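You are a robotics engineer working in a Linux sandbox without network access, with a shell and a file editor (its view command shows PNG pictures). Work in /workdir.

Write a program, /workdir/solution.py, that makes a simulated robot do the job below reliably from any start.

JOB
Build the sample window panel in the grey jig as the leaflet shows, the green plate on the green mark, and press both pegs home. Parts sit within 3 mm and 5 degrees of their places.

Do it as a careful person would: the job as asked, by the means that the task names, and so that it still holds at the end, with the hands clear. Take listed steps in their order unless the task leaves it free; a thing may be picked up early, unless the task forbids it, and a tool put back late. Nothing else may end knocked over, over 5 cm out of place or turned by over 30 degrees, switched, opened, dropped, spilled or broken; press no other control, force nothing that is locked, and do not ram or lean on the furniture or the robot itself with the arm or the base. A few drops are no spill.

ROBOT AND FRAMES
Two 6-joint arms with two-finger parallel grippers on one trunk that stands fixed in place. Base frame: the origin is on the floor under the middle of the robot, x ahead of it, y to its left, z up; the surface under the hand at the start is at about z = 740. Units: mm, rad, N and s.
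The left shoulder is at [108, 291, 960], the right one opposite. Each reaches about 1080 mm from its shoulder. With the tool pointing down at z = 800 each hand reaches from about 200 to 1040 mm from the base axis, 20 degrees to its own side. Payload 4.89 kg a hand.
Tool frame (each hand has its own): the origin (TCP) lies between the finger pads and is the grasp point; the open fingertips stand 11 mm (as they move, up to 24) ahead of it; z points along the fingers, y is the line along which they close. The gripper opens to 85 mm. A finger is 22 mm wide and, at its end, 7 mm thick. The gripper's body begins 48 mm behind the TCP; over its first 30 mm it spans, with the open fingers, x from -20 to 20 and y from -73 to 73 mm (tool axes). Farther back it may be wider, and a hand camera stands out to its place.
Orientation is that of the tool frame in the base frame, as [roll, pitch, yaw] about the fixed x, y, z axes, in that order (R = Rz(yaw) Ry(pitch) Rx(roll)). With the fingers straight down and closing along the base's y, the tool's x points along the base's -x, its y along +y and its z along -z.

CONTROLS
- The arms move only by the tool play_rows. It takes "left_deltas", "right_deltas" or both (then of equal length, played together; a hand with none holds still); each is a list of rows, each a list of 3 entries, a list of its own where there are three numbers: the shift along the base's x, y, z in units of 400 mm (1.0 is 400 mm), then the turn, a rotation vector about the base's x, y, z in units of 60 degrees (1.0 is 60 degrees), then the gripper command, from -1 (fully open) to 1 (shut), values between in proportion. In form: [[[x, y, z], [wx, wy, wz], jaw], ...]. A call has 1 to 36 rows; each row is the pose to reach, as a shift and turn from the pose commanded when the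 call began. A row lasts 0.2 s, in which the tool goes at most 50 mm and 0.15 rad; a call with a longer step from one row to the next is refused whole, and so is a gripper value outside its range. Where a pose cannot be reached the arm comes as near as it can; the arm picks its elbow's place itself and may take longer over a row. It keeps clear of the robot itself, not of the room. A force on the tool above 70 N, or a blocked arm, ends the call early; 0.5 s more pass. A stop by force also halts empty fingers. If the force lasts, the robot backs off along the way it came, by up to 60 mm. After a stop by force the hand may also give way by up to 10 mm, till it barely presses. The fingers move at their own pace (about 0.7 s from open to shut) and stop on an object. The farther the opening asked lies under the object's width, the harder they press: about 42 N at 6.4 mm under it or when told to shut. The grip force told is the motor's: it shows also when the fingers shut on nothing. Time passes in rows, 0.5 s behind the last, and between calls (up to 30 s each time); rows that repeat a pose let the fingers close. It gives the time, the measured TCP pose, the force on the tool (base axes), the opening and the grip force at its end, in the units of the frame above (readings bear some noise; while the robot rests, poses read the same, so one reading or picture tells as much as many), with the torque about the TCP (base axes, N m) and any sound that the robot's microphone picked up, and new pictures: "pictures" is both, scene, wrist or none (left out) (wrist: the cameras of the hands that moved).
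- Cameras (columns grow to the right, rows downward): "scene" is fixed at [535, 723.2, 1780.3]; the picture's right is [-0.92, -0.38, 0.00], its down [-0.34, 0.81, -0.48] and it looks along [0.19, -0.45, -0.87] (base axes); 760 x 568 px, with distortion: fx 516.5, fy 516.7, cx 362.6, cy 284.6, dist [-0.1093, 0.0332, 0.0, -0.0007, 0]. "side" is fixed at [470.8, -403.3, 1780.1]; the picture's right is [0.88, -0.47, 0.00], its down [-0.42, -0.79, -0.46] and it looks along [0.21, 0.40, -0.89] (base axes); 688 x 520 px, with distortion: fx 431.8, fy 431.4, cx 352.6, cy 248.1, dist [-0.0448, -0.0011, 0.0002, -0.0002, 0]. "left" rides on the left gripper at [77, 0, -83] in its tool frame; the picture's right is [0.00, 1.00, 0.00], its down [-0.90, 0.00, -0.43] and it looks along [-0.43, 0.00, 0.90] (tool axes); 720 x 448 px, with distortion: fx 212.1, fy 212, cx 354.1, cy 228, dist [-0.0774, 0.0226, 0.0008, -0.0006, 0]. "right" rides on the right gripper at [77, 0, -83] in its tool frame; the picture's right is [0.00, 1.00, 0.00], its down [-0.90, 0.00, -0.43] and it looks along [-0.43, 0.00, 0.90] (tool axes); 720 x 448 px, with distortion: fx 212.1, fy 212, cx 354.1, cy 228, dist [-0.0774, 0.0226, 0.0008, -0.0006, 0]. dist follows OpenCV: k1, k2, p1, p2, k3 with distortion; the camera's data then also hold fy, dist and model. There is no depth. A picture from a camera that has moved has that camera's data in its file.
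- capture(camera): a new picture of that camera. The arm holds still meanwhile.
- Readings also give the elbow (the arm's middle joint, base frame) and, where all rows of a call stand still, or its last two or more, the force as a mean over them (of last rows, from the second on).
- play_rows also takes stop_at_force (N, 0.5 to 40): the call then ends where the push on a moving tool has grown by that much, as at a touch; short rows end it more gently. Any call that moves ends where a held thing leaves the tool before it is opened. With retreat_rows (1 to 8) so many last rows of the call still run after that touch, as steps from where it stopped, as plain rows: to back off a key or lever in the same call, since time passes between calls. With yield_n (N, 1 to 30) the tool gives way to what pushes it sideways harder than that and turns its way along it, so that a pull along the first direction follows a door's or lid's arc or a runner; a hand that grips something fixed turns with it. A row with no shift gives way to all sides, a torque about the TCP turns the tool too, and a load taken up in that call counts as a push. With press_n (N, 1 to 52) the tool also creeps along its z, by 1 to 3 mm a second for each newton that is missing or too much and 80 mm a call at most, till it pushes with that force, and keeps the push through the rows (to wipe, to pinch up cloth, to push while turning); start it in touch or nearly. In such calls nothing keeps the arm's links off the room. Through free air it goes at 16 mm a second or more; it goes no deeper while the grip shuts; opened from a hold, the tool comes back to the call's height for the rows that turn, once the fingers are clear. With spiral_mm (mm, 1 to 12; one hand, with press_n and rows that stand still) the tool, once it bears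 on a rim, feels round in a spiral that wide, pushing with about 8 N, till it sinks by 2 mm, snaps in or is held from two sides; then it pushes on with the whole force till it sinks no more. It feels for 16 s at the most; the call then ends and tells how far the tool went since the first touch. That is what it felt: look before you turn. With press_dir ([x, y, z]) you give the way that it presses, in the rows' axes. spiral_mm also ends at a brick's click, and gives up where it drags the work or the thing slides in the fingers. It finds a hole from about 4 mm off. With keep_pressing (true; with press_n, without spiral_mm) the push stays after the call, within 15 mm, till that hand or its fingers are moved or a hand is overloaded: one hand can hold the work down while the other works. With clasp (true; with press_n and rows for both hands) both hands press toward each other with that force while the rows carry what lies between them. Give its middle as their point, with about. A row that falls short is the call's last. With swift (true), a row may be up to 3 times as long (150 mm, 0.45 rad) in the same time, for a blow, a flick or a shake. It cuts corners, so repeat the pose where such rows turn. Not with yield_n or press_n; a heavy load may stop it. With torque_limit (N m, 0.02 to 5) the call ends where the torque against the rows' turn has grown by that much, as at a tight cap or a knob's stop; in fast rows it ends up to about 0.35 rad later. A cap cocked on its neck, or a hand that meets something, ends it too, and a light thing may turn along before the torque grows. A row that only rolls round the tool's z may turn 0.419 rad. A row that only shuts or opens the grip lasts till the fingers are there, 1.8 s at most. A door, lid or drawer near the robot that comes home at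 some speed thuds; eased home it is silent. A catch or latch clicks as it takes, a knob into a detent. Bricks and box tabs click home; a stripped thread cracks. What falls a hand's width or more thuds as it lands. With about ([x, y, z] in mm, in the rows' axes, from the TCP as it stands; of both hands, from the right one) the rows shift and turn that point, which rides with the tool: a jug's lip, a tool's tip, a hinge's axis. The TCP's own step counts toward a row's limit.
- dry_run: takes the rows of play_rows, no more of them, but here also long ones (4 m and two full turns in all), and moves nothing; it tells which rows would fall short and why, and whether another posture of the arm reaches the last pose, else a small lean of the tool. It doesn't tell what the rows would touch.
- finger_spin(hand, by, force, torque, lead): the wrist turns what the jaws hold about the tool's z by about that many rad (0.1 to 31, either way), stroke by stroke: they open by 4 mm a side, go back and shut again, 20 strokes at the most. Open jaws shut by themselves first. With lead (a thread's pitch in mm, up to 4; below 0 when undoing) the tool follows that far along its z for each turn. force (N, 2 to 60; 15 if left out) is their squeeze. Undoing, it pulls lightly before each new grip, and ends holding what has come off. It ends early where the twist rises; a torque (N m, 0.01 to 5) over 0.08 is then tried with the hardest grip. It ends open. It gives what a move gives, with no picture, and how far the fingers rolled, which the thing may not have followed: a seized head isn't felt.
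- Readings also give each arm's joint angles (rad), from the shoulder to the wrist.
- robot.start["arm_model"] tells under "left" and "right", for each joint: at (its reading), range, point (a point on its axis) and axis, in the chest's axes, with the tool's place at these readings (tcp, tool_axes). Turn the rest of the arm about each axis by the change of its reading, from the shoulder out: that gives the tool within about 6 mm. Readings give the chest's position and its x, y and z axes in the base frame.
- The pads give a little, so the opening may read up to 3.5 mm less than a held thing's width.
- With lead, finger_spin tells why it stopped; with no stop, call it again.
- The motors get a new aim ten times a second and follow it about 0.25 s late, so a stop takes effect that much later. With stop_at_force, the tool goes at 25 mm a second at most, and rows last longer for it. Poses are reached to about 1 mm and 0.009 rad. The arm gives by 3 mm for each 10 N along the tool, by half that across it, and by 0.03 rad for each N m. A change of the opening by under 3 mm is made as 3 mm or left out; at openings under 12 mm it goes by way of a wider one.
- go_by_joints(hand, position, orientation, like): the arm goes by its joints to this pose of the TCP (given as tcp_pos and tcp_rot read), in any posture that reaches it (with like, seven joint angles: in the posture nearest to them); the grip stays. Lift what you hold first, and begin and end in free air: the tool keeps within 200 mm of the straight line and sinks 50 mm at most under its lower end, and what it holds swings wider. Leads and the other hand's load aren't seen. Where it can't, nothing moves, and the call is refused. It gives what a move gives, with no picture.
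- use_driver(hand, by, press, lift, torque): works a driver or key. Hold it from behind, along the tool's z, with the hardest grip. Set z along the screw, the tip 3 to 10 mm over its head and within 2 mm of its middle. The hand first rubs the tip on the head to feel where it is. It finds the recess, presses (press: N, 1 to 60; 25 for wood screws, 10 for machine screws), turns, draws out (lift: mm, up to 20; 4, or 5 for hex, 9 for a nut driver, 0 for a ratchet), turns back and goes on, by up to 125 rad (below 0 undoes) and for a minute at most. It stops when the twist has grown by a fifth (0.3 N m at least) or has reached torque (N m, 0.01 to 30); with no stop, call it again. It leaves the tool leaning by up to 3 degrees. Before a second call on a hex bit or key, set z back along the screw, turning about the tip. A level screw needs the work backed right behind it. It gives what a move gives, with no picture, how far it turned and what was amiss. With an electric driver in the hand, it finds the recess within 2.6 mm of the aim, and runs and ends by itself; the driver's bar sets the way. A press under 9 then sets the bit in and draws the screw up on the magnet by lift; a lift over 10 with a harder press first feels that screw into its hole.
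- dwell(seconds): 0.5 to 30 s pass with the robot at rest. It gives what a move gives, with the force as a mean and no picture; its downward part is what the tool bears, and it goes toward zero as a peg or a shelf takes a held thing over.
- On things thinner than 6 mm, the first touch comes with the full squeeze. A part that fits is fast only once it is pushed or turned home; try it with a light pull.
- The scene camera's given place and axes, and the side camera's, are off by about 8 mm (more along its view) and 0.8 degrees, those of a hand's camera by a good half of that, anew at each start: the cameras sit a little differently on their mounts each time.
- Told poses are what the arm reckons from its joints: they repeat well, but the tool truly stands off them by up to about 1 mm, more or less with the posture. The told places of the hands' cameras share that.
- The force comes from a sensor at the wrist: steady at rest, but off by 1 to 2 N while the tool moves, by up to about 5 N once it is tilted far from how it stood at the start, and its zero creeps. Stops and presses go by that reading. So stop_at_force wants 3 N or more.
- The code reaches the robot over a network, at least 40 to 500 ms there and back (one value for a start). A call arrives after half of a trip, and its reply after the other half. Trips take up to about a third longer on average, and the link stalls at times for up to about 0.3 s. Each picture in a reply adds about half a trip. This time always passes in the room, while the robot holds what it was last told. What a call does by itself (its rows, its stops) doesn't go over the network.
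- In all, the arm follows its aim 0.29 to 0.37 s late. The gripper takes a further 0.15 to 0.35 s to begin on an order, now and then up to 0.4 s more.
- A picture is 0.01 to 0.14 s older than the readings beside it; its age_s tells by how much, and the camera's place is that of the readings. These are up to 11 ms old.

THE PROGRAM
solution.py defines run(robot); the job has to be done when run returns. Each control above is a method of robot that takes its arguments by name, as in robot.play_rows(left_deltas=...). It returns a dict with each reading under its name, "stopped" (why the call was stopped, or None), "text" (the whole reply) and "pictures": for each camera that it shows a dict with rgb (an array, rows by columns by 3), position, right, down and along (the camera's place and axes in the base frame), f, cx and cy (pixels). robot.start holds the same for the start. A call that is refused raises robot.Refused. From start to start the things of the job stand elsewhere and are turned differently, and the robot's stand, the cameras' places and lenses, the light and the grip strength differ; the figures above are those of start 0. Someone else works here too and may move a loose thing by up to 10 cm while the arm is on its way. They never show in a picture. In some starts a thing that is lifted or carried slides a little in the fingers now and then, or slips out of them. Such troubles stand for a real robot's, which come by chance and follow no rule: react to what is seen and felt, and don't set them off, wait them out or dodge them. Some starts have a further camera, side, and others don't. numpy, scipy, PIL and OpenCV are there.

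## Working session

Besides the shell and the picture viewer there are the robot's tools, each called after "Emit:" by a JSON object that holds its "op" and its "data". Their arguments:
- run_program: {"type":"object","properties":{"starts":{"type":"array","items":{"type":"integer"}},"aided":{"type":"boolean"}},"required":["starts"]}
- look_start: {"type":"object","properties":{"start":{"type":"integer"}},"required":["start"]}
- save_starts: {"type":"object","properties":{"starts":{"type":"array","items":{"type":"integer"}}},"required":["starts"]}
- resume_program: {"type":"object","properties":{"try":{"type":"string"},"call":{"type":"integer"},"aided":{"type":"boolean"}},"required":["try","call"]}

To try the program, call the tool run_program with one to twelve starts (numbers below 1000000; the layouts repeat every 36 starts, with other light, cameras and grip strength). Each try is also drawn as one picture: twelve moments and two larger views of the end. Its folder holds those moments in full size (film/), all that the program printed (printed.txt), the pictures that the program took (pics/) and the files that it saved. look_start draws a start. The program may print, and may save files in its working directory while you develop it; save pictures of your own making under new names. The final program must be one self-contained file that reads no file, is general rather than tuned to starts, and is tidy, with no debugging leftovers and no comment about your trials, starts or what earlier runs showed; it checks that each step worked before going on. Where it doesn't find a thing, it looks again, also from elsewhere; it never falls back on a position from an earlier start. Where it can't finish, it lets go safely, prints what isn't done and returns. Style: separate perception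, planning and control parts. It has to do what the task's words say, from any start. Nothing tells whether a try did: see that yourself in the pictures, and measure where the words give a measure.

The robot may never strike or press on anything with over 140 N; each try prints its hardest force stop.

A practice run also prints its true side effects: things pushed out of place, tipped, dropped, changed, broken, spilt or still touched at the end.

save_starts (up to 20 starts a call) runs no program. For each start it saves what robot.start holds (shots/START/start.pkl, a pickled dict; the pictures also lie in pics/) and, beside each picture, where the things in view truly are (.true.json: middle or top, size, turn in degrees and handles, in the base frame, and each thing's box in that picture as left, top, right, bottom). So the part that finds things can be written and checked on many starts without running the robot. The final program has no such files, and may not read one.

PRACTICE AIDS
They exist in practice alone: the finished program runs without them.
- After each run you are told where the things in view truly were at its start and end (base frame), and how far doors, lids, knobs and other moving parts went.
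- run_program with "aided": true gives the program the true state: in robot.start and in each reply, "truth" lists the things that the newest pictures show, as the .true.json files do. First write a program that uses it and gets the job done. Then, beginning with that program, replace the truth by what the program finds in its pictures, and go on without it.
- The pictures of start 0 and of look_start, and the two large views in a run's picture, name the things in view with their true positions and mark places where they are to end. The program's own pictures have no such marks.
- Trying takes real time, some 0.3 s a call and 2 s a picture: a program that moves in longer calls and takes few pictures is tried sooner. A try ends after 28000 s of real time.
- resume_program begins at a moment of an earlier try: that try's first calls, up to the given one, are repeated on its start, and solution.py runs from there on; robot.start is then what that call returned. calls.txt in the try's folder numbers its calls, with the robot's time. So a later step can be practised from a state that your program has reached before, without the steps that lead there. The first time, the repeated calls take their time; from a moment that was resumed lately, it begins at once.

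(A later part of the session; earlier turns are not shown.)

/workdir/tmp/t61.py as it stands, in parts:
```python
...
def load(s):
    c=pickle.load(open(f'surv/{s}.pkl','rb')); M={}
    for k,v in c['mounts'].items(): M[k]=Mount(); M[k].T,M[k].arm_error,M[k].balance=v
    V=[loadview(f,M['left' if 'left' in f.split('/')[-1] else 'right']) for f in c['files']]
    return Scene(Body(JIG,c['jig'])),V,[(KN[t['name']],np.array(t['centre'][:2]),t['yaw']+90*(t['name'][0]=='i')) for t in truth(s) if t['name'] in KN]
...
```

Emit:
{"op": "run_program", "data": {"starts": [3613,3614,3615,3616,3617,3629,3630,3631,3632,3633,3634,3635], "aided": false}}

```text
start 3613: the program ran to its end; ended at 1190 s after 483 calls; force stops 0; side effects: none; picture: runs/036_start3613/film.png
truly, at the start (base frame, mm): sole plate middle [636.0, 386.0, 771.0], turned 179.0 degrees; head plate middle [614.0, 523.0, 771.0], turned 27.0 degrees; wall stud middle [627.0, 213.0, 771.0], turned 1.0 degrees; window trimmer middle [825.0, 55.0, 771.0], turned -96.0 degrees; insulation block middle [397.0, -550.0, 770.0], turned 152.0 degrees; wall stud middle [615.0, 287.0, 771.0], turned -2.0 degrees; window trimmer middle [827.0, -124.0, 771.0], turned -62.0 degrees; insulation block middle [917.0, -499.0, 770.0], turned 2.0 degrees; sheathing board middle [675.0, -370.0, 776.0], turned 0.0 degrees; oak peg middle [958.0, 369.0, 749.0], turned -35.0 degrees; oak peg middle [937.0, 437.0, 749.0], turned -78.0 degrees
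truly, at the end (base frame, mm): sole plate middle [630.0, 121.0, 789.0], turned 180.0 degrees; head plate middle [630.0, -202.0, 789.0], turned 0.0 degrees; wall stud middle [712.0, -41.0, 789.0], turned 90.0 degrees; window trimmer middle [630.0, 33.0, 789.0], turned 180.0 degrees; insulation block middle [631.0, 76.0, 788.0], turned -90.0 degrees; wall stud middle [549.0, -41.0, 789.0], turned -90.0 degrees; window trimmer middle [630.0, -116.0, 789.0], turned 0.0 degrees; insulation block middle [630.0, -158.0, 788.0], turned 90.0 degrees; sheathing board middle [630.0, -40.0, 825.0], turned 90.0 degrees; oak peg middle [630.0, 121.0, 823.0], turned -109.0 degrees; oak peg middle [631.0, -202.0, 823.0], turned -154.0 degrees
Setback: the insulation block is not where it was
Setback: the insulation block has slipped out of the fingers
The panel is built.

start 3614: the program ran to its end; ended at 1166 s after 476 calls; force stops 0; side effects: none; picture: runs/036_start3614/film.png
truly, at the start (base frame, mm): sole plate middle [673.0, 545.0, 771.0], turned 177.0 degrees; head plate middle [562.0, 657.0, 771.0], turned 177.0 degrees; wall stud middle [707.0, 421.0, 771.0], turned 0.0 degrees; window trimmer middle [989.0, 552.0, 771.0], turned -87.0 degrees; insulation block middle [731.0, -357.0, 770.0], turned 92.0 degrees; wall stud middle [680.0, 485.0, 771.0], turned 0.0 degrees; window trimmer middle [861.0, 26.0, 771.0], turned 101.0 degrees; insulation block middle [875.0, -367.0, 770.0], turned 80.0 degrees; sheathing board middle [725.0, -170.0, 776.0], turned 0.0 degrees; oak peg middle [727.0, 711.0, 749.0], turned -2.0 degrees; oak peg middle [890.0, 712.0, 749.0], turned 86.0 degrees
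truly, at the end (base frame, mm): sole plate middle [681.0, 321.0, 789.0], turned 180.0 degrees; head plate middle [680.0, -2.0, 789.0], turned 0.0 degrees; wall stud middle [762.0, 159.0, 789.0], turned 90.0 degrees; window trimmer middle [680.0, 235.0, 789.0], turned 180.0 degrees; insulation block middle [679.0, 41.0, 788.0], turned 90.0 degrees; wall stud middle [599.0, 161.0, 789.0], turned -90.0 degrees; window trimmer middle [680.0, 85.0, 789.0], turned -1.0 degrees; insulation block middle [681.0, 278.0, 788.0], turned -90.0 degrees; sheathing board middle [680.0, 159.0, 825.0], turned -90.0 degrees; oak peg middle [681.0, 321.0, 823.0], turned -70.0 degrees; oak peg middle [680.0, -2.0, 823.0], turned 41.0 degrees
Setback: the head plate is not where it was
The panel is built.

start 3615: the program ran to its end; ended at 997 s after 446 calls; force stops 0; side effects: none; picture: runs/036_start3615/film.png
truly, at the start (base frame, mm): sole plate middle [705.0, 452.0, 771.0], turned 178.0 degrees; head plate middle [656.0, 564.0, 771.0], turned 8.0 degrees; wall stud middle [691.0, 303.0, 771.0], turned 179.0 degrees; window trimmer middle [912.0, 170.0, 771.0], turned -95.0 degrees; insulation block middle [605.0, -464.0, 770.0], turned -143.0 degrees; wall stud middle [1004.0, 463.0, 771.0], turned 85.0 degrees; window trimmer middle [904.0, -1.0, 771.0], turned -100.0 degrees; insulation block middle [848.0, -490.0, 770.0], turned -45.0 degrees; sheathing board middle [775.0, -270.0, 776.0], turned 0.0 degrees; oak peg middle [705.0, 376.0, 749.0], turned 145.0 degrees; oak peg middle [874.0, 616.0, 749.0], turned -50.0 degrees
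truly, at the end (base frame, mm): sole plate middle [731.0, 220.0, 789.0], turned 180.0 degrees; head plate middle [730.0, -102.0, 789.0], turned 0.0 degrees; wall stud middle [811.0, 59.0, 789.0], turned 90.0 degrees; window trimmer middle [730.0, 133.0, 789.0], turned 180.0 degrees; insulation block middle [730.0, -58.0, 788.0], turned -90.0 degrees; wall stud middle [649.0, 59.0, 789.0], turned -90.0 degrees; window trimmer middle [730.0, -16.0, 789.0], turned 180.0 degrees; insulation block middle [731.0, 177.0, 788.0], turned -91.0 degrees; sheathing board middle [731.0, 60.0, 825.0], turned 90.0 degrees; oak peg middle [730.0, -102.0, 822.0], turned 101.0 degrees; oak peg middle [731.0, 220.0, 823.0], turned -140.0 degrees
The panel is built.

start 3616: the program ran to its end; ended at 1197 s after 444 calls; force stops 0; side effects: none; picture: runs/036_start3616/film.png
truly, at the start (base frame, mm): sole plate middle [601.0, 587.0, 771.0], turned 166.0 degrees; head plate middle [640.0, 465.0, 771.0], turned 178.0 degrees; wall stud middle [627.0, 252.0, 771.0], turned -179.0 degrees; window trimmer middle [841.0, 81.0, 771.0], turned -88.0 degrees; insulation block middle [569.0, -546.0, 770.0], turned -177.0 degrees; wall stud middle [780.0, 325.0, 771.0], turned 0.0 degrees; window trimmer middle [832.0, -114.0, 771.0], turned -105.0 degrees; insulation block middle [800.0, -567.0, 770.0], turned -64.0 degrees; sheathing board middle [675.0, -320.0, 776.0], turned 0.0 degrees; oak peg middle [776.0, 520.0, 749.0], turned -128.0 degrees; oak peg middle [926.0, 408.0, 749.0], turned 69.0 degrees
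truly, at the end (base frame, mm): sole plate middle [630.0, 171.0, 789.0], turned -180.0 degrees; head plate middle [631.0, -151.0, 789.0], turned 0.0 degrees; wall stud middle [712.0, 10.0, 789.0], turned 90.0 degrees; window trimmer middle [631.0, 84.0, 789.0], turned -180.0 degrees; insulation block middle [632.0, -108.0, 788.0], turned -90.0 degrees; wall stud middle [549.0, 9.0, 789.0], turned -90.0 degrees; window trimmer middle [630.0, -65.0, 789.0], turned -180.0 degrees; insulation block middle [629.0, 126.0, 788.0], turned -90.0 degrees; sheathing board middle [631.0, 10.0, 825.0], turned 90.0 degrees; oak peg middle [631.0, -151.0, 823.0], turned 171.0 degrees; oak peg middle [630.0, 171.0, 823.0], turned 11.0 degrees
Setback: the trimmer has been moved
The panel is built.

start 3617: the program ran to its end; ended at 1146 s after 445 calls; force stops 0; side effects: none; picture: runs/036_start3617/film.png
truly, at the start (base frame, mm): sole plate middle [625.0, 450.0, 771.0], turned 179.0 degrees; head plate middle [625.0, 520.0, 771.0], turned -179.0 degrees; wall stud middle [633.0, 306.0, 771.0], turned -5.0 degrees; window trimmer middle [917.0, 380.0, 771.0], turned -10.0 degrees; insulation block middle [544.0, -470.0, 770.0], turned -49.0 degrees; wall stud middle [655.0, 380.0, 771.0], turned 1.0 degrees; window trimmer middle [828.0, 71.0, 771.0], turned 107.0 degrees; insulation block middle [778.0, -476.0, 770.0], turned 30.0 degrees; sheathing board middle [675.0, -270.0, 776.0], turned 0.0 degrees; oak peg middle [958.0, 448.0, 749.0], turned -19.0 degrees; oak peg middle [670.0, 597.0, 749.0], turned 126.0 degrees
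truly, at the end (base frame, mm): sole plate middle [630.0, 220.0, 789.0], turned 180.0 degrees; head plate middle [630.0, -102.0, 789.0], turned 0.0 degrees; wall stud middle [711.0, 59.0, 789.0], turned 90.0 degrees; window trimmer middle [630.0, -16.0, 789.0], turned 180.0 degrees; insulation block middle [630.0, 177.0, 788.0], turned 89.0 degrees; wall stud middle [549.0, 59.0, 789.0], turned -90.0 degrees; window trimmer middle [630.0, 134.0, 789.0], turned 0.0 degrees; insulation block middle [629.0, -59.0, 788.0], turned 90.0 degrees; sheathing board middle [630.0, 60.0, 825.0], turned 90.0 degrees; oak peg middle [630.0, -102.0, 823.0], turned 19.0 degrees; oak peg middle [630.0, 220.0, 823.0], turned 68.0 degrees
Setback: the insulation block is not where it was
The panel is built.

start 3629: the program ran to its end; ended at 1024 s after 441 calls; force stops 0; side effects: none; picture: runs/036_start3629/film.png
truly, at the start (base frame, mm): sole plate middle [712.0, 534.0, 771.0], turned -169.0 degrees; head plate middle [746.0, 683.0, 771.0], turned 13.0 degrees; wall stud middle [732.0, 355.0, 771.0], turned -1.0 degrees; window trimmer middle [932.0, 250.0, 771.0], turned -96.0 degrees; insulation block middle [765.0, -448.0, 770.0], turned -133.0 degrees; wall stud middle [637.0, 429.0, 771.0], turned 4.0 degrees; window trimmer middle [939.0, -3.0, 771.0], turned -98.0 degrees; insulation block middle [928.0, -388.0, 770.0], turned 87.0 degrees; sheathing board middle [775.0, -220.0, 776.0], turned 0.0 degrees; oak peg middle [952.0, 368.0, 749.0], turned 27.0 degrees; oak peg middle [967.0, 618.0, 749.0], turned 20.0 degrees
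truly, at the end (base frame, mm): sole plate middle [730.0, 271.0, 789.0], turned -180.0 degrees; head plate middle [730.0, -52.0, 789.0], turned 0.0 degrees; wall stud middle [811.0, 109.0, 789.0], turned 90.0 degrees; window trimmer middle [730.0, 184.0, 789.0], turned -180.0 degrees; insulation block middle [730.0, -8.0, 788.0], turned -91.0 degrees; wall stud middle [649.0, 109.0, 789.0], turned -90.0 degrees; window trimmer middle [730.0, 35.0, 789.0], turned -180.0 degrees; insulation block middle [729.0, 227.0, 788.0], turned 90.0 degrees; sheathing board middle [730.0, 109.0, 825.0], turned -90.0 degrees; oak peg middle [730.0, 271.0, 823.0], turned -18.0 degrees; oak peg middle [730.0, -52.0, 822.0], turned 48.0 degrees
Setback: the head plate is not where it was
The panel is built.

start 3630: the program ran to its end; ended at 1140 s after 447 calls; force stops 0; side effects: none; picture: runs/036_start3630/film.png
truly, at the start (base frame, mm): sole plate middle [714.0, 397.0, 771.0], turned -180.0 degrees; head plate middle [710.0, 453.0, 771.0], turned 179.0 degrees; wall stud middle [686.0, 250.0, 771.0], turned 0.0 degrees; window trimmer middle [991.0, 300.0, 771.0], turned 33.0 degrees; insulation block middle [462.0, -501.0, 770.0], turned 31.0 degrees; wall stud middle [622.0, 333.0, 771.0], turned -2.0 degrees; window trimmer middle [867.0, 114.0, 771.0], turned -107.0 degrees; insulation block middle [984.0, -410.0, 770.0], turned -96.0 degrees; sheathing board middle [725.0, -320.0, 776.0], turned 0.0 degrees; oak peg middle [682.0, 554.0, 749.0], turned 111.0 degrees; oak peg middle [953.0, 419.0, 749.0], turned 151.0 degrees
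truly, at the end (base frame, mm): sole plate middle [681.0, 171.0, 789.0], turned 180.0 degrees; head plate middle [680.0, -151.0, 789.0], turned 0.0 degrees; wall stud middle [599.0, 9.0, 789.0], turned -90.0 degrees; window trimmer middle [680.0, -66.0, 789.0], turned 0.0 degrees; insulation block middle [681.0, -109.0, 788.0], turned 90.0 degrees; wall stud middle [761.0, 9.0, 789.0], turned 90.0 degrees; window trimmer middle [680.0, 84.0, 789.0], turned 180.0 degrees; sheathing board middle [681.0, 10.0, 825.0], turned 90.0 degrees; oak peg middle [681.0, 171.0, 823.0], turned 72.0 degrees; oak peg middle [680.0, -151.0, 822.0], turned -164.0 degrees
The panel is built.

start 3631: the program ran to its end; ended at 1075 s after 484 calls; force stops 0; side effects: none; picture: runs/036_start3631/film.png
truly, at the start (base frame, mm): sole plate middle [636.0, 418.0, 771.0], turned -179.0 degrees; head plate middle [651.0, 486.0, 771.0], turned -5.0 degrees; wall stud middle [651.0, 306.0, 771.0], turned -2.0 degrees; window trimmer middle [876.0, 163.0, 771.0], turned 100.0 degrees; insulation block middle [910.0, -470.0, 770.0], turned -145.0 degrees; wall stud middle [986.0, 343.0, 771.0], turned -174.0 degrees; window trimmer middle [885.0, -72.0, 771.0], turned 109.0 degrees; insulation block middle [673.0, -512.0, 770.0], turned 57.0 degrees; sheathing board middle [725.0, -270.0, 776.0], turned 0.0 degrees; oak peg middle [836.0, 590.0, 749.0], turned 1.0 degrees; oak peg middle [954.0, 483.0, 749.0], turned -58.0 degrees
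truly, at the end (base frame, mm): sole plate middle [680.0, 220.0, 789.0], turned 180.0 degrees; head plate middle [679.0, -102.0, 789.0], turned 0.0 degrees; wall stud middle [598.0, 59.0, 789.0], turned -90.0 degrees; window trimmer middle [680.0, 134.0, 789.0], turned 0.0 degrees; insulation block middle [680.0, 177.0, 788.0], turned -91.0 degrees; wall stud middle [761.0, 59.0, 789.0], turned 90.0 degrees; window trimmer middle [679.0, -16.0, 789.0], turned -180.0 degrees; insulation block middle [679.0, -59.0, 788.0], turned 90.0 degrees; sheathing board middle [680.0, 60.0, 825.0], turned 90.0 degrees; oak peg middle [680.0, 220.0, 823.0], turned -112.0 degrees; oak peg middle [680.0, -102.0, 822.0], turned -131.0 degrees
Setback: the head plate has slipped out of the fingers
Setback: the stud has slipped out of the fingers
Setback: the stud has caught
The panel is built.

start 3632: the program ran to its end; ended at 1337 s after 590 calls; force stops 0; side effects: none; picture: runs/036_start3632/film.png
truly, at the start (base frame, mm): sole plate middle [698.0, 558.0, 771.0], turned 177.0 degrees; head plate middle [584.0, 669.0, 771.0], turned 167.0 degrees; wall stud middle [732.0, 417.0, 771.0], turned 2.0 degrees; window trimmer middle [904.0, 275.0, 771.0], turned -88.0 degrees; insulation block middle [626.0, -368.0, 770.0], turned -46.0 degrees; wall stud middle [712.0, 493.0, 771.0], turned 1.0 degrees; window trimmer middle [886.0, 58.0, 771.0], turned -95.0 degrees; insulation block middle [781.0, -336.0, 770.0], turned 62.0 degrees; sheathing board middle [725.0, -170.0, 776.0], turned 0.0 degrees; oak peg middle [995.0, 438.0, 749.0], turned 114.0 degrees; oak peg middle [952.0, 546.0, 749.0], turned 24.0 degrees
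truly, at the end (base frame, mm): sole plate middle [681.0, 321.0, 789.0], turned 180.0 degrees; head plate middle [680.0, -1.0, 789.0], turned 0.0 degrees; wall stud middle [761.0, 160.0, 789.0], turned 90.0 degrees; window trimmer middle [680.0, 236.0, 789.0], turned 180.0 degrees; insulation block middle [680.0, 278.0, 788.0], turned -90.0 degrees; wall stud middle [599.0, 160.0, 789.0], turned -90.0 degrees; window trimmer middle [680.0, 85.0, 789.0], turned 180.0 degrees; insulation block middle [679.0, 42.0, 788.0], turned 90.0 degrees; sheathing board middle [680.0, 161.0, 825.0], turned -90.0 degrees; oak peg middle [680.0, -1.0, 822.0], turned 132.0 degrees; oak peg middle [681.0, 321.0, 823.0], turned 84.0 degrees
Setback: the stud has caught
Setback: the stud has caught
Setback: the stud has slipped out of the fingers
Setback: the insulation block has slipped out of the fingers
Setback: the board has slipped out of the fingers
Setback: the peg has slipped out of the fingers
The panel is built.

start 3633: the program ran to its end; ended at 1634 s after 690 calls; force stops 0; side effects: none; picture: runs/036_start3633/film.png
truly, at the start (base frame, mm): sole plate middle [764.0, 343.0, 771.0], turned 179.0 degrees; head plate middle [806.0, 411.0, 771.0], turned 180.0 degrees; wall stud middle [794.0, 206.0, 771.0], turned -1.0 degrees; window trimmer middle [974.0, 64.0, 771.0], turned -101.0 degrees; insulation block middle [640.0, -583.0, 770.0], turned 29.0 degrees; wall stud middle [768.0, 280.0, 771.0], turned -2.0 degrees; window trimmer middle [962.0, -170.0, 771.0], turned -85.0 degrees; insulation block middle [804.0, -555.0, 770.0], turned -100.0 degrees; sheathing board middle [825.0, -370.0, 776.0], turned 0.0 degrees; oak peg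 middle [849.0, 497.0, 749.0], turned 85.0 degrees; oak peg middle [959.0, 284.0, 749.0], turned 105.0 degrees
truly, at the end (base frame, mm): sole plate middle [780.0, 121.0, 789.0], turned 180.0 degrees; head plate middle [780.0, -201.0, 789.0], turned 0.0 degrees; wall stud middle [699.0, -40.0, 789.0], turned -90.0 degrees; window trimmer middle [780.0, 35.0, 789.0], turned 180.0 degrees; insulation block middle [781.0, 78.0, 788.0], turned 90.0 degrees; wall stud middle [861.0, -40.0, 789.0], turned 90.0 degrees; window trimmer middle [780.0, -115.0, 789.0], turned 0.0 degrees; insulation block middle [780.0, -158.0, 788.0], turned 90.0 degrees; sheathing board middle [780.0, -40.0, 825.0], turned 90.0 degrees; oak peg middle [780.0, 121.0, 823.0], turned 108.0 degrees; oak peg middle [781.0, -201.0, 822.0], turned -40.0 degrees
Setback: the stud has slipped out of the fingers
Setback: the stud met no wall
Setback: the stud has caught
Setback: the stud has caught
Setback: the stud does not go in as it is held
Setback: the stud has slipped out of the fingers
Setback: the sole plate is not home
Setback: the stud has slipped out of the fingers
Setback: the trimmer has slipped out of the fingers
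The panel is built.

start 3634: the program ran to its end; ended at 1059 s after 457 calls; force stops 0; side effects: none; picture: runs/036_start3634/film.png
truly, at the start (base frame, mm): sole plate middle [751.0, 449.0, 771.0], turned -179.0 degrees; head plate middle [759.0, 546.0, 771.0], turned -175.0 degrees; wall stud middle [736.0, 306.0, 771.0], turned -3.0 degrees; window trimmer middle [921.0, 137.0, 771.0], turned 79.0 degrees; insulation block middle [541.0, -502.0, 770.0], turned -95.0 degrees; wall stud middle [730.0, 379.0, 771.0], turned 4.0 degrees; window trimmer middle [918.0, -81.0, 771.0], turned -114.0 degrees; insulation block middle [897.0, -463.0, 770.0], turned 105.0 degrees; sheathing board middle [775.0, -270.0, 776.0], turned 0.0 degrees; oak peg middle [1028.0, 365.0, 749.0], turned -105.0 degrees; oak peg middle [1064.0, 540.0, 749.0], turned 115.0 degrees
truly, at the end (base frame, mm): sole plate middle [730.0, 220.0, 789.0], turned 180.0 degrees; head plate middle [731.0, -102.0, 789.0], turned 0.0 degrees; wall stud middle [811.0, 59.0, 789.0], turned 90.0 degrees; window trimmer middle [730.0, 133.0, 789.0], turned 0.0 degrees; insulation block middle [731.0, -59.0, 788.0], turned 90.0 degrees; wall stud middle [649.0, 59.0, 789.0], turned -90.0 degrees; window trimmer middle [730.0, -16.0, 789.0], turned -180.0 degrees; insulation block middle [729.0, 177.0, 788.0], turned 90.0 degrees; sheathing board middle [730.0, 60.0, 825.0], turned 90.0 degrees; oak peg middle [730.0, 220.0, 823.0], turned -143.0 degrees; oak peg middle [731.0, -102.0, 823.0], turned 109.0 degrees
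Setback: the board does not go in as it is held
The panel is built.

start 3635: the program ran to its end; ended at 1475 s after 628 calls; force stops 0; side effects: none; picture: runs/036_start3635/film.png
truly, at the start (base frame, mm): sole plate middle [684.0, 441.0, 771.0], turned 178.0 degrees; head plate middle [701.0, 527.0, 771.0], turned 6.0 degrees; wall stud middle [663.0, 303.0, 771.0], turned -176.0 degrees; window trimmer middle [934.0, 197.0, 771.0], turned -95.0 degrees; insulation block middle [601.0, -480.0, 770.0], turned -12.0 degrees; wall stud middle [733.0, 370.0, 771.0], turned 2.0 degrees; window trimmer middle [946.0, -8.0, 771.0], turned 94.0 degrees; insulation block middle [913.0, -469.0, 770.0], turned -51.0 degrees; sheathing board middle [775.0, -270.0, 776.0], turned 0.0 degrees; oak peg middle [963.0, 558.0, 749.0], turned -19.0 degrees; oak peg middle [701.0, 647.0, 749.0], turned 87.0 degrees
truly, at the end (base frame, mm): sole plate middle [730.0, 220.0, 789.0], turned -180.0 degrees; head plate middle [730.0, -101.0, 789.0], turned 0.0 degrees; wall stud middle [811.0, 59.0, 789.0], turned 90.0 degrees; window trimmer middle [730.0, 134.0, 789.0], turned -180.0 degrees; insulation block middle [730.0, -59.0, 788.0], turned 90.0 degrees; wall stud middle [648.0, 59.0, 789.0], turned -90.0 degrees; window trimmer middle [730.0, -16.0, 789.0], turned 180.0 degrees; insulation block middle [729.0, 176.0, 788.0], turned -90.0 degrees; sheathing board middle [730.0, 60.0, 825.0], turned 90.0 degrees; oak peg middle [730.0, -101.0, 822.0], turned -148.0 degrees; oak peg middle [730.0, 220.0, 823.0], turned 19.0 degrees
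Setback: the head plate has slipped out of the fingers
Setback: the stud has slipped out of the fingers
Setback: the fingers met something at the stud
Setback: the trimmer is not where it was
Setback: the insulation block has caught
Setback: the board does not go in as it is held
Setback: the board does not go in as it is held
The panel is built.
```

View /workdir/runs/036_start3630/film.png

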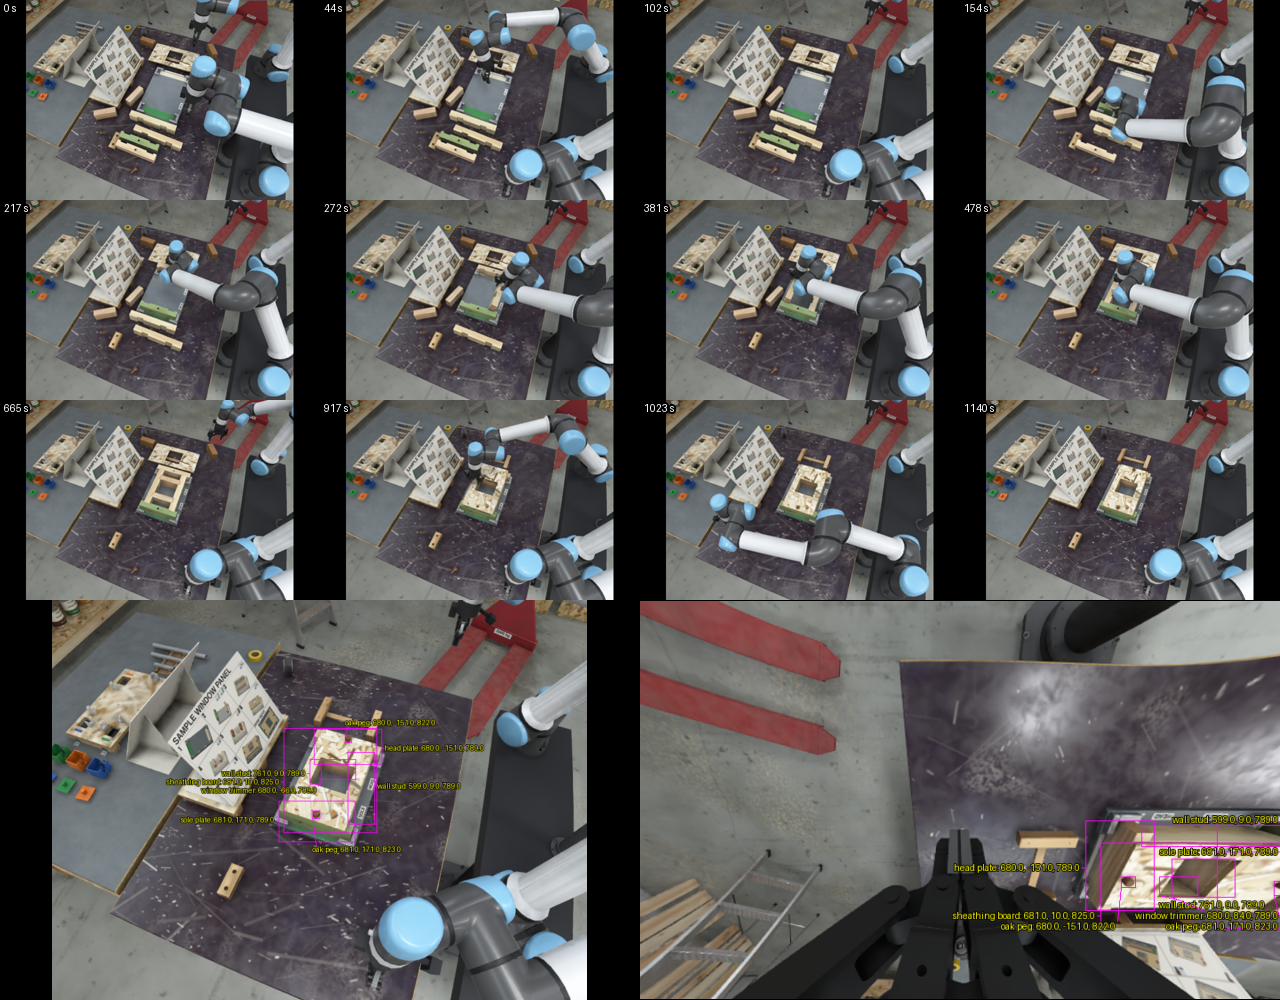

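```bash
cd /workdir/runs && ls 036_start3630 036_start3630/film; ls 036_start3630/pics | grep png | tr '\n' ' '; echo; head -5 036_start3635/calls.txt
```

```text
036_start3630:
calls.txt
film
film.png
pics
printed.txt
solution.py

036_start3630/film:
00_0s.png
01_44s.png
02_102s.png
03_154s.png
04_217s.png
05_272s.png
06_381s.png
07_478s.png
08_665s.png
09_917s.png
10_1023s.png
11_1140s.png
000_left.png 000_right.png 000_scene.png 000_side.png 004_left.png 006_left.png 009_left.png 011_left.png 014_left.png 016_left.png 019_left.png 021_left.png 024_left.png 028_right.png 030_right.png 033_right.png 035_right.png 038_right.png 040_right.png 043_right.png 047_left.png 052_left.png 056_left.png 063_left.png 080_left.png 085_left.png 089_left.png 091_left.png 095_left.png 097_left.png 100_left.png 105_left.png 121_left.png 125_left.png 127_left.png 130_left.png 133_left.png 136_left.png 158_left.png 162_left.png 167_left.png 171_left.png 174_left.png 176_left.png 179_left.png 182_left.png 202_left.png 206_left.png 211_left.png 215_left.png 217_left.png 219_left.png 222_left.png 226_left.png 242_left.png 245_left.png 250_left.png 254_left.png 257_left.png 259_left.png 262_left.png 265_left.png 280_left.png 284_left.png 288_left.png 292_left.png 296_right.png 298_right.png 301_right.png 304_right.png 324_right.png 328_right.png 331_right.png 340_right.png 342_right.png 346_right.png 349_right.png 368_right.png 371_right.png 374_right.png 386_right.png 388_right.png 390_right.png 392_right.png 395_right.png 398_right.png 404_right.png 407_left.png 409_left.png 411_left.png 413_left.png 415_left.png 417_left.png 419_left.png 421_left.png 429_left.png 440_left.png 449_left.png 451_left.png 462_left.png 464_left.png 466_left.png 469_right.png 472_right.png 479_right.png 491_right.png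 
1 3.3 s play_rows
2 5.9 s play_rows
3 6.1 s capture
4 9.3 s play_rows
5 9.5 s capture
```

```bash
cd /workdir/tmp && python3 - <<'E'
import cv2,numpy as np
F=['036_start3630/pics/%s_right.png'%n for n in ('386','388')]
im=[cv2.resize(cv2.imread('../runs/'+f),None,fx=1.1,fy=1.1) for f in F]
cv2.imwrite('v1.png',np.hstack(im))
E
```

```text
(no output)
```

View /workdir/tmp/v1.png

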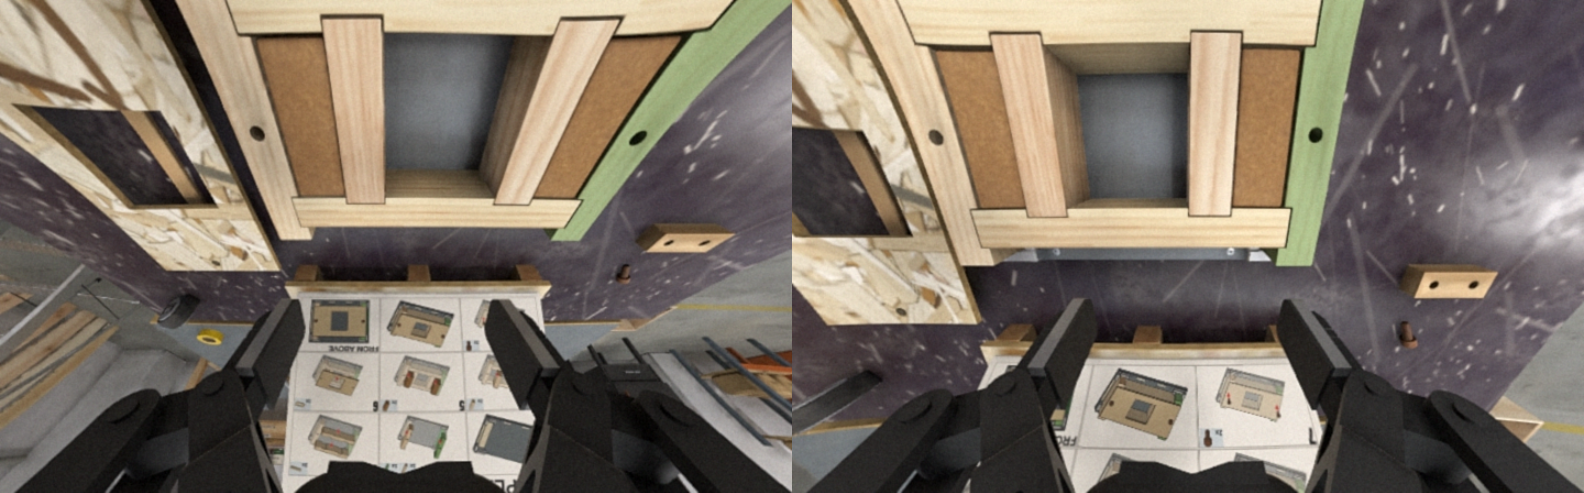

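```bash
cd /workdir && grep -n "def can_release" -A32 src/g_planning.py; grep -n "def arm_clearance" -A25 src/g_planning.py; grep -n "def plan_move" -A60 src/g_planning.py; ls runs/036_start3634/pics | grep png | tail -42 | tr '\n' ' '; echo;  ls runs/036_start3635/pics | grep png | tail -62 | tr '\n' ' '
```

```text
149:def can_release(scene, arm, part, grasp, goal, hold, final):
150-    tool = shifted(goal, Z * release_height(part) * final) @ inv(hold)
151-    return can_work_at(scene, arm, part, tool, grasp.width + 8, way_out(goal, grasp))
152-
153-
154-def can_come_to(scene, arm, grasp, T):
155-    """Whether the open hand has a way between its parking place and a part at T."""
156-    hover = shifted(T @ grasp.tool, way_out(T, grasp) * LIFT)
157-    return plan_route(scene, arm, parking(arm), hover, grasp.opening) is not None
158-
159-
160-def can_carry(scene, move):
161-    arm, part, grasp = move[:3]
162-    hold = hold_of(grasp)
163-    ends = [shifted(tool, Z * LIFT) for tool in (move.start @ grasp.tool, move.goal @ inv(hold))]
164-    return (can_release(scene, arm, part, grasp, move.goal, hold, move.final)
165-            and plan_route(scene, arm, *ends, grasp.width, part, hold) is not None
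166-            and can_come_to(scene, arm, grasp, move.goal))
167-
168-
169-def plan_direct(scene, arms, part, start, goals, final):
170-    """The best single move of a part from start to one of the goal poses, or None."""
171-    if min(part_clearance(scene, part, shifted(start, Z * rise)) for rise in (15, 35, 60)) < -4:
172-        return None
173-    for grasp in grasps_of(part.kind, not final):
174-        pick = start @ grasp.tool
175-        if pick[2, 2] > -0.55 or all(goal[2, :3] @ grasp.tool[:3, 2] > -0.5 for goal in goals):
176-            continue
177-        if any(norm(difference(pick, failed) * [1, 1, 1, 60, 60, 60]) < 16 for failed in scene.failed_picks):
178-            continue
179-        able = [arm for arm in arms if arm.kinematics.reaches(pick)]
180-        if not able or box_distance(part.shape.boxes, apply(grasp.tool, hand_bulk(round(grasp.opening)))).min() < 1:
181-            continue
23:def arm_clearance(scene, arm, tool, opening, without=None):
24-    """How far the hand and the wrist stay from everything but one part."""
25-    hand = clearance(scene, apply(tool, hand_bulk(round(opening))), without=without)
26-    return min(hand, clearance(scene, *arm.kinematics.wrist_spheres(tool), without) - 8)
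27-
28-
29-def part_clearance(scene, part, T):
30-    return clearance(scene, apply(T, part.shape.bulk), without=part)
31-
32-
33-def within_reach(arm, tool, spare=10.0):
34-    """The pose itself, or the nearest one in line with the arm's base that it reaches."""
35-    inward = unit((arm.kinematics.base - tool[:3, 3]) * [1, 1, 0])
36-    for distance in sorted(np.arange(-150, 400, 5.0), key=abs):
37-        if arm.kinematics.solve(shifted(tool, inward * distance))[2] >= spare:
38-            return shifted(tool, inward * distance)
39-    return tool
40-
41-
42-def plan_route(scene, arm, start, goal, opening, held=None, hold=None):
43-    """Rows that take the hand, with what it holds, to a pose without touching anything; None if there are none."""
44-    def room(tool):
45-        hand = arm_clearance(scene, arm, tool, opening, held)
46-        return min(hand, part_clearance(scene, held, tool @ hold)) if held else hand
47-
48-    def waypoint(tool, z, pull):
228:def plan_move(scene, arms, part, goals, start=None, most_turns=2):
229-    """The next move of a part toward one of its goals: straight there, or first to a better place or way up."""
230-    start = part.T if start is None else start
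231-    best = None
232-    if part.kind is SHEATHING or is_level(part.shape, start):
233-        best = plan_direct(scene, arms, part, start, goals, True)
234-    if part.kind is SHEATHING or (best and best.cost < 5):
235-        return best
236-    for turns in range(1 if best or part.kind is PEGS else most_turns + 1):
237-        places = list(itertools.islice(staging_places(scene, part, turns), 26)) if most_turns >= 0 else []
238-        for _ in range(8):
239-            fetch = plan_direct(scene, arms, part, start, places, False) if places else None
240-            if not fetch:
241-                break
242-            onward = plan_move(scene, arms, part, goals, fetch.goal, turns - 1)
243-            if onward and (turns or onward.cost < 5):
244-                cost = fetch.cost + onward.cost + 4
245-                return best if best and best.cost <= cost else fetch._replace(cost=cost)
246-            places = [place for place in places if place is not fetch.goal]
247-    return best
248-
249-
250-def plan_drag(scene, arms, part):
251-    """A stroke of the shut fingers that slides a part to where it has most room, or None.
252-
253-    A beam is drawn along by its top. A peg would roll away under that, so it is pushed from behind.
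254-    """
255-    def gap(shift):
256-        points = apply(shifted(part.T, shift + Z * 3), part.shape.bulk)
257-        return min(box_distance(body.shape.boxes, apply(inv(body.T), points)).min() for body in obstacles)
258-
259-    def worth(shift):
260-        return min(gap(shift), 30) - min(norm(part.centre + shift - arm.kinematics.base) for arm in arms) / 10
261-
262-    underside = apply(part.T, part.shape.bulk)[:, 2].min()
263-    obstacles = [body for body in scene.others(part) if body.top > underside + 5]
264-    column = part.centre + Z * np.arange(0, 200, 0.5)[:, None]
265-    top = column[np.argmax(box_distance(part.shape.boxes, apply(inv(part.T), column)) > 0)]
266-    shifts = [shift for shift in circle(22, 12) + circle(45, 12) if min(gap(shift / 2), gap(shift)) > min(gap(0), 5) - 2]
267-    for shift in sorted(shifts, key=worth, reverse=True)[:14]:
268-        start, way = top, shift
269-        if part.kind is PEGS:
270-            start, way = part.centre - Z * 8 - 36 * unit(shift), shift + 18 * unit(shift)
271-        for pitch, turn, arm in itertools.product(rad([0, 20, 35, 50]), rad([0, 90, -90, 40, -40]), arms):
272-            tool = tool_pose(start, arm.kinematics.heading_to(start) + turn, pitch) @ pose(-Z * finger_tip(0))
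273-            tool = shifted(tool, Z * 11 * np.sin(pitch))
274-            if all(can_work_at(scene, arm, part, shifted(tool, way * share + Z * 3), 0) for share in (0, 0.5, 1)):
275-                return Stroke(arm, tool, way)
276-    return None
277-
278-
279-def seats_of(scene, kind):
280-    """The poses in which a next part of this kind belongs, from the measured parts that take it."""
281-    def spanning(a, b):
282-        """The pose midway between two points, its x axis from the first to the second."""
283-        return flat_pose(*(a + b)[:2] / 2, kind.shape.size[2] / 2, np.arctan2(*(b - a)[1::-1]))
284-
285-    def notch(part, distance, axis, side):
286-        """The middle of the floor of that notch of a seated part which lies on the given side."""
287-        floors = [(end * distance, TIMBER_WIDTH / 2 - NOTCH_DEPTH, 0) for end in (-1, 1)]
288-        return max(apply(inv(scene.jig.T) @ part.T, floors), key=lambda point: point[axis] * side)
313_right.png 316_right.png 325_right.png 327_right.png 331_right.png 334_right.png 349_right.png 352_right.png 354_right.png 366_right.png 368_right.png 370_right.png 372_right.png 375_right.png 378_right.png 386_right.png 388_right.png 390_right.png 392_right.png 395_right.png 398_right.png 403_right.png 407_left.png 409_left.png 411_left.png 413_left.png 415_left.png 417_left.png 428_left.png 430_left.png 432_left.png 434_left.png 441_left.png 453_left.png 462_left.png 464_left.png 476_right.png 478_right.png 480_right.png 482_right.png 490_right.png 501_right.png 
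398_right.png 400_right.png 402_right.png 405_right.png 408_right.png 424_right.png 427_right.png 431_right.png 436_right.png 438_right.png 440_right.png 443_right.png 446_right.png 465_right.png 468_right.png 471_right.png 481_right.png 483_right.png 486_right.png 489_right.png 503_right.png 506_right.png 519_right.png 522_right.png 524_right.png 536_right.png 538_right.png 540_right.png 542_right.png 545_right.png 548_right.png 556_right.png 558_right.png 560_right.png 562_right.png 565_right.png 568_right.png 575_right.png 577_right.png 579_right.png 581_right.png 584_right.png 587_right.png 593_right.png 596_left.png 598_left.png 600_left.png 602_left.png 604_left.png 606_left.png 608_left.png 610_left.png 617_left.png 629_left.png 637_left.png 640_left.png 650_left.png 652_left.png 654_left.png 656_left.png 664_left.png 677_right.png 
```

View /workdir/runs/036_start3635/film.png

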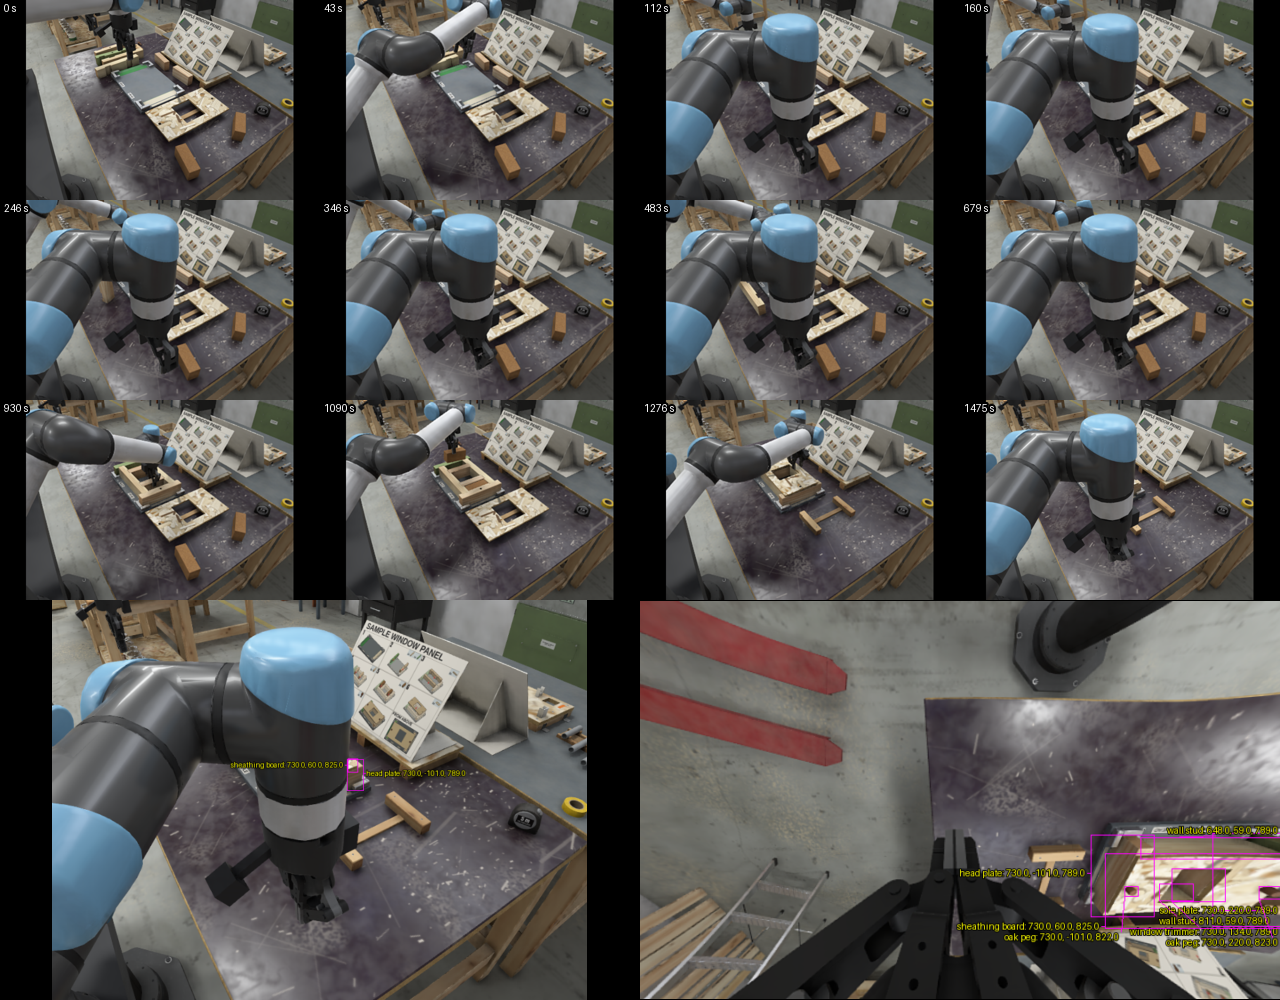

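```bash
cd /workdir/tmp && python3 - <<'E'
import cv2,numpy as np,json
rows=[]
for d,ns in (('3635',(545,548)),('3635',(565,568)),('3635',(584,587)),('3634',(375,378))):
    r=[]
    for n in ns:
        f=f'../runs/036_start{d}/pics/{n}_right.png'; im=cv2.imread(f); cv2.putText(im,f'{d} {n}',(8,22),0,0.7,(0,255,255),2); r.append(cv2.resize(im,None,fx=.9,fy=.9))
        j=json.load(open(f[:-4]+'.json')); print(d,n,np.round(j['position']),np.round(j['right'],2))
    rows.append(np.hstack(r))
cv2.imwrite('v1.png',np.vstack(rows))
E
sed -n 138,148p ../src/g_planning.py; grep -n "def grasps_of" -A40 ../src/g_planning.py; sed -n 181,200p ../src/g_planning.py
```

```text
3635 545 [ 695. -352.  880.] [ 0.  1. -0.]
3635 548 [ 806.  -18. 1013.] [-1.    0.01 -0.  ]
3635 565 [ 694. -356.  880.] [-0.  1. -0.]
3635 568 [ 807.  -18. 1013.] [-1.  0.  0.]
3635 584 [ 694. -359.  880.] [-0.01  1.   -0.  ]
3635 587 [ 806.  -19. 1014.] [-1.  0. -0.]
3634 375 [ 696. -354.  879.] [ 0.  1. -0.]
3634 378 [ 808.  -20. 1012.] [-1.  0.  0.]
    """Whether the hand can come to a pose against the direction out, open that wide, and rise from it again."""
    poses = [shifted(tool, offset) for offset in (0, out * 25, out * LIFT, Z * LIFT)]
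    return (all(arm.kinematics.reaches(T, 6) for T in poses)
            and all(arm_clearance(scene, arm, T, opening, part) > (0.3 if part.kind is PEGS else 1.2) for T in poses))


def release_height(part):
    """How far above its seat a part is let go. The fingers do not fit into a bay, nor under a peg's head."""
    return {BLOCKS: 16.0, PEGS: PEG_PROUD + 2}.get(part.kind, 0.0)


120:def grasps_of(kind, fetching):
121-    return sorted(peg_grasps(fetching) if kind is PEGS else beam_grasps(kind, fetching), key=lambda grasp: grasp.cost)
122-
123-
124-def way_out(T, grasp):
125-    """The direction in which the open hand leaves a part at T."""
126-    return Z if grasp.face is None else T[:3, :3] @ grasp.face
127-
128-
129-def hold_of(grasp, tool=None):
130-    """The part's pose in the tool frame once the pads have squared it up; tool is where they truly shut on it."""
131-    held = inv(grasp.tool if tool is None else tool)
132-    across = grasp.tool[:3, 1] if grasp.face is None else np.rint(grasp.tool[:3, 1] * 0.75)
133-    site = apply(held @ grasp.tool, Z * finger_tip(grasp.width))
134-    return nudged(pose(site), np.r_[0, -site[1], 0, turn_between(held[:3, :3] @ across, Y)]) @ pose(-site) @ held
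135-
136-
137-def can_work_at(scene, arm, part, tool, opening, out=Z):
138-    """Whether the hand can come to a pose against the direction out, open that wide, and rise from it again."""
139-    poses = [shifted(tool, offset) for offset in (0, out * 25, out * LIFT, Z * LIFT)]
140-    return (all(arm.kinematics.reaches(T, 6) for T in poses)
141-            and all(arm_clearance(scene, arm, T, opening, part) > (0.3 if part.kind is PEGS else 1.2) for T in poses))
142-
143-
144-def release_height(part):
145-    """How far above its seat a part is let go. The fingers do not fit into a bay, nor under a peg's head."""
146-    return {BLOCKS: 16.0, PEGS: PEG_PROUD + 2}.get(part.kind, 0.0)
147-
148-
149-def can_release(scene, arm, part, grasp, goal, hold, final):
150-    tool = shifted(goal, Z * release_height(part) * final) @ inv(hold)
151-    return can_work_at(scene, arm, part, tool, grasp.width + 8, way_out(goal, grasp))
152-
153-
154-def can_come_to(scene, arm, grasp, T):
155-    """Whether the open hand has a way between its parking place and a part at T."""
156-    hover = shifted(T @ grasp.tool, way_out(T, grasp) * LIFT)
157-    return plan_route(scene, arm, parking(arm), hover, grasp.opening) is not None
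158-
159-
160-def can_carry(scene, move):
            continue
        hold, out = hold_of(grasp), way_out(start, grasp)
        able = [arm for arm in able if can_work_at(scene, arm, part, pick, grasp.opening, out)]
        options = []
        for arm, goal in itertools.product(able, goals):
            place = goal @ inv(hold)
            if place[2, 2] < -0.5 and arm.kinematics.reaches(place):
                turn = abs(arm.kinematics.solve(pick)[1] - arm.kinematics.solve(place)[1])
                options.append((turn + norm(place[:3, 3] - arm.kinematics.base) / 300, arm, goal))
        if options and part_clearance(scene, part, shifted(pick @ hold, Z * LIFT)) > 3:
            able = [arm for arm in {option[1] for option in options} if can_come_to(scene, arm, grasp, start)]
            for _, arm, goal in sorted(options, key=lambda option: option[0]):
                move = Move(arm, part, grasp, start, goal, grasp.cost, final)
                if arm in able and can_carry(scene, move):
                    return move
    return None


# How a beam may rest on the table, by the number of quarter turns in the hand that bring it upright from there.
RESTS = [[np.zeros(3)], [Y * np.pi / 2, -Y * np.pi / 2], [X * np.pi / 2, -X * np.pi / 2, X * np.pi]]
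```

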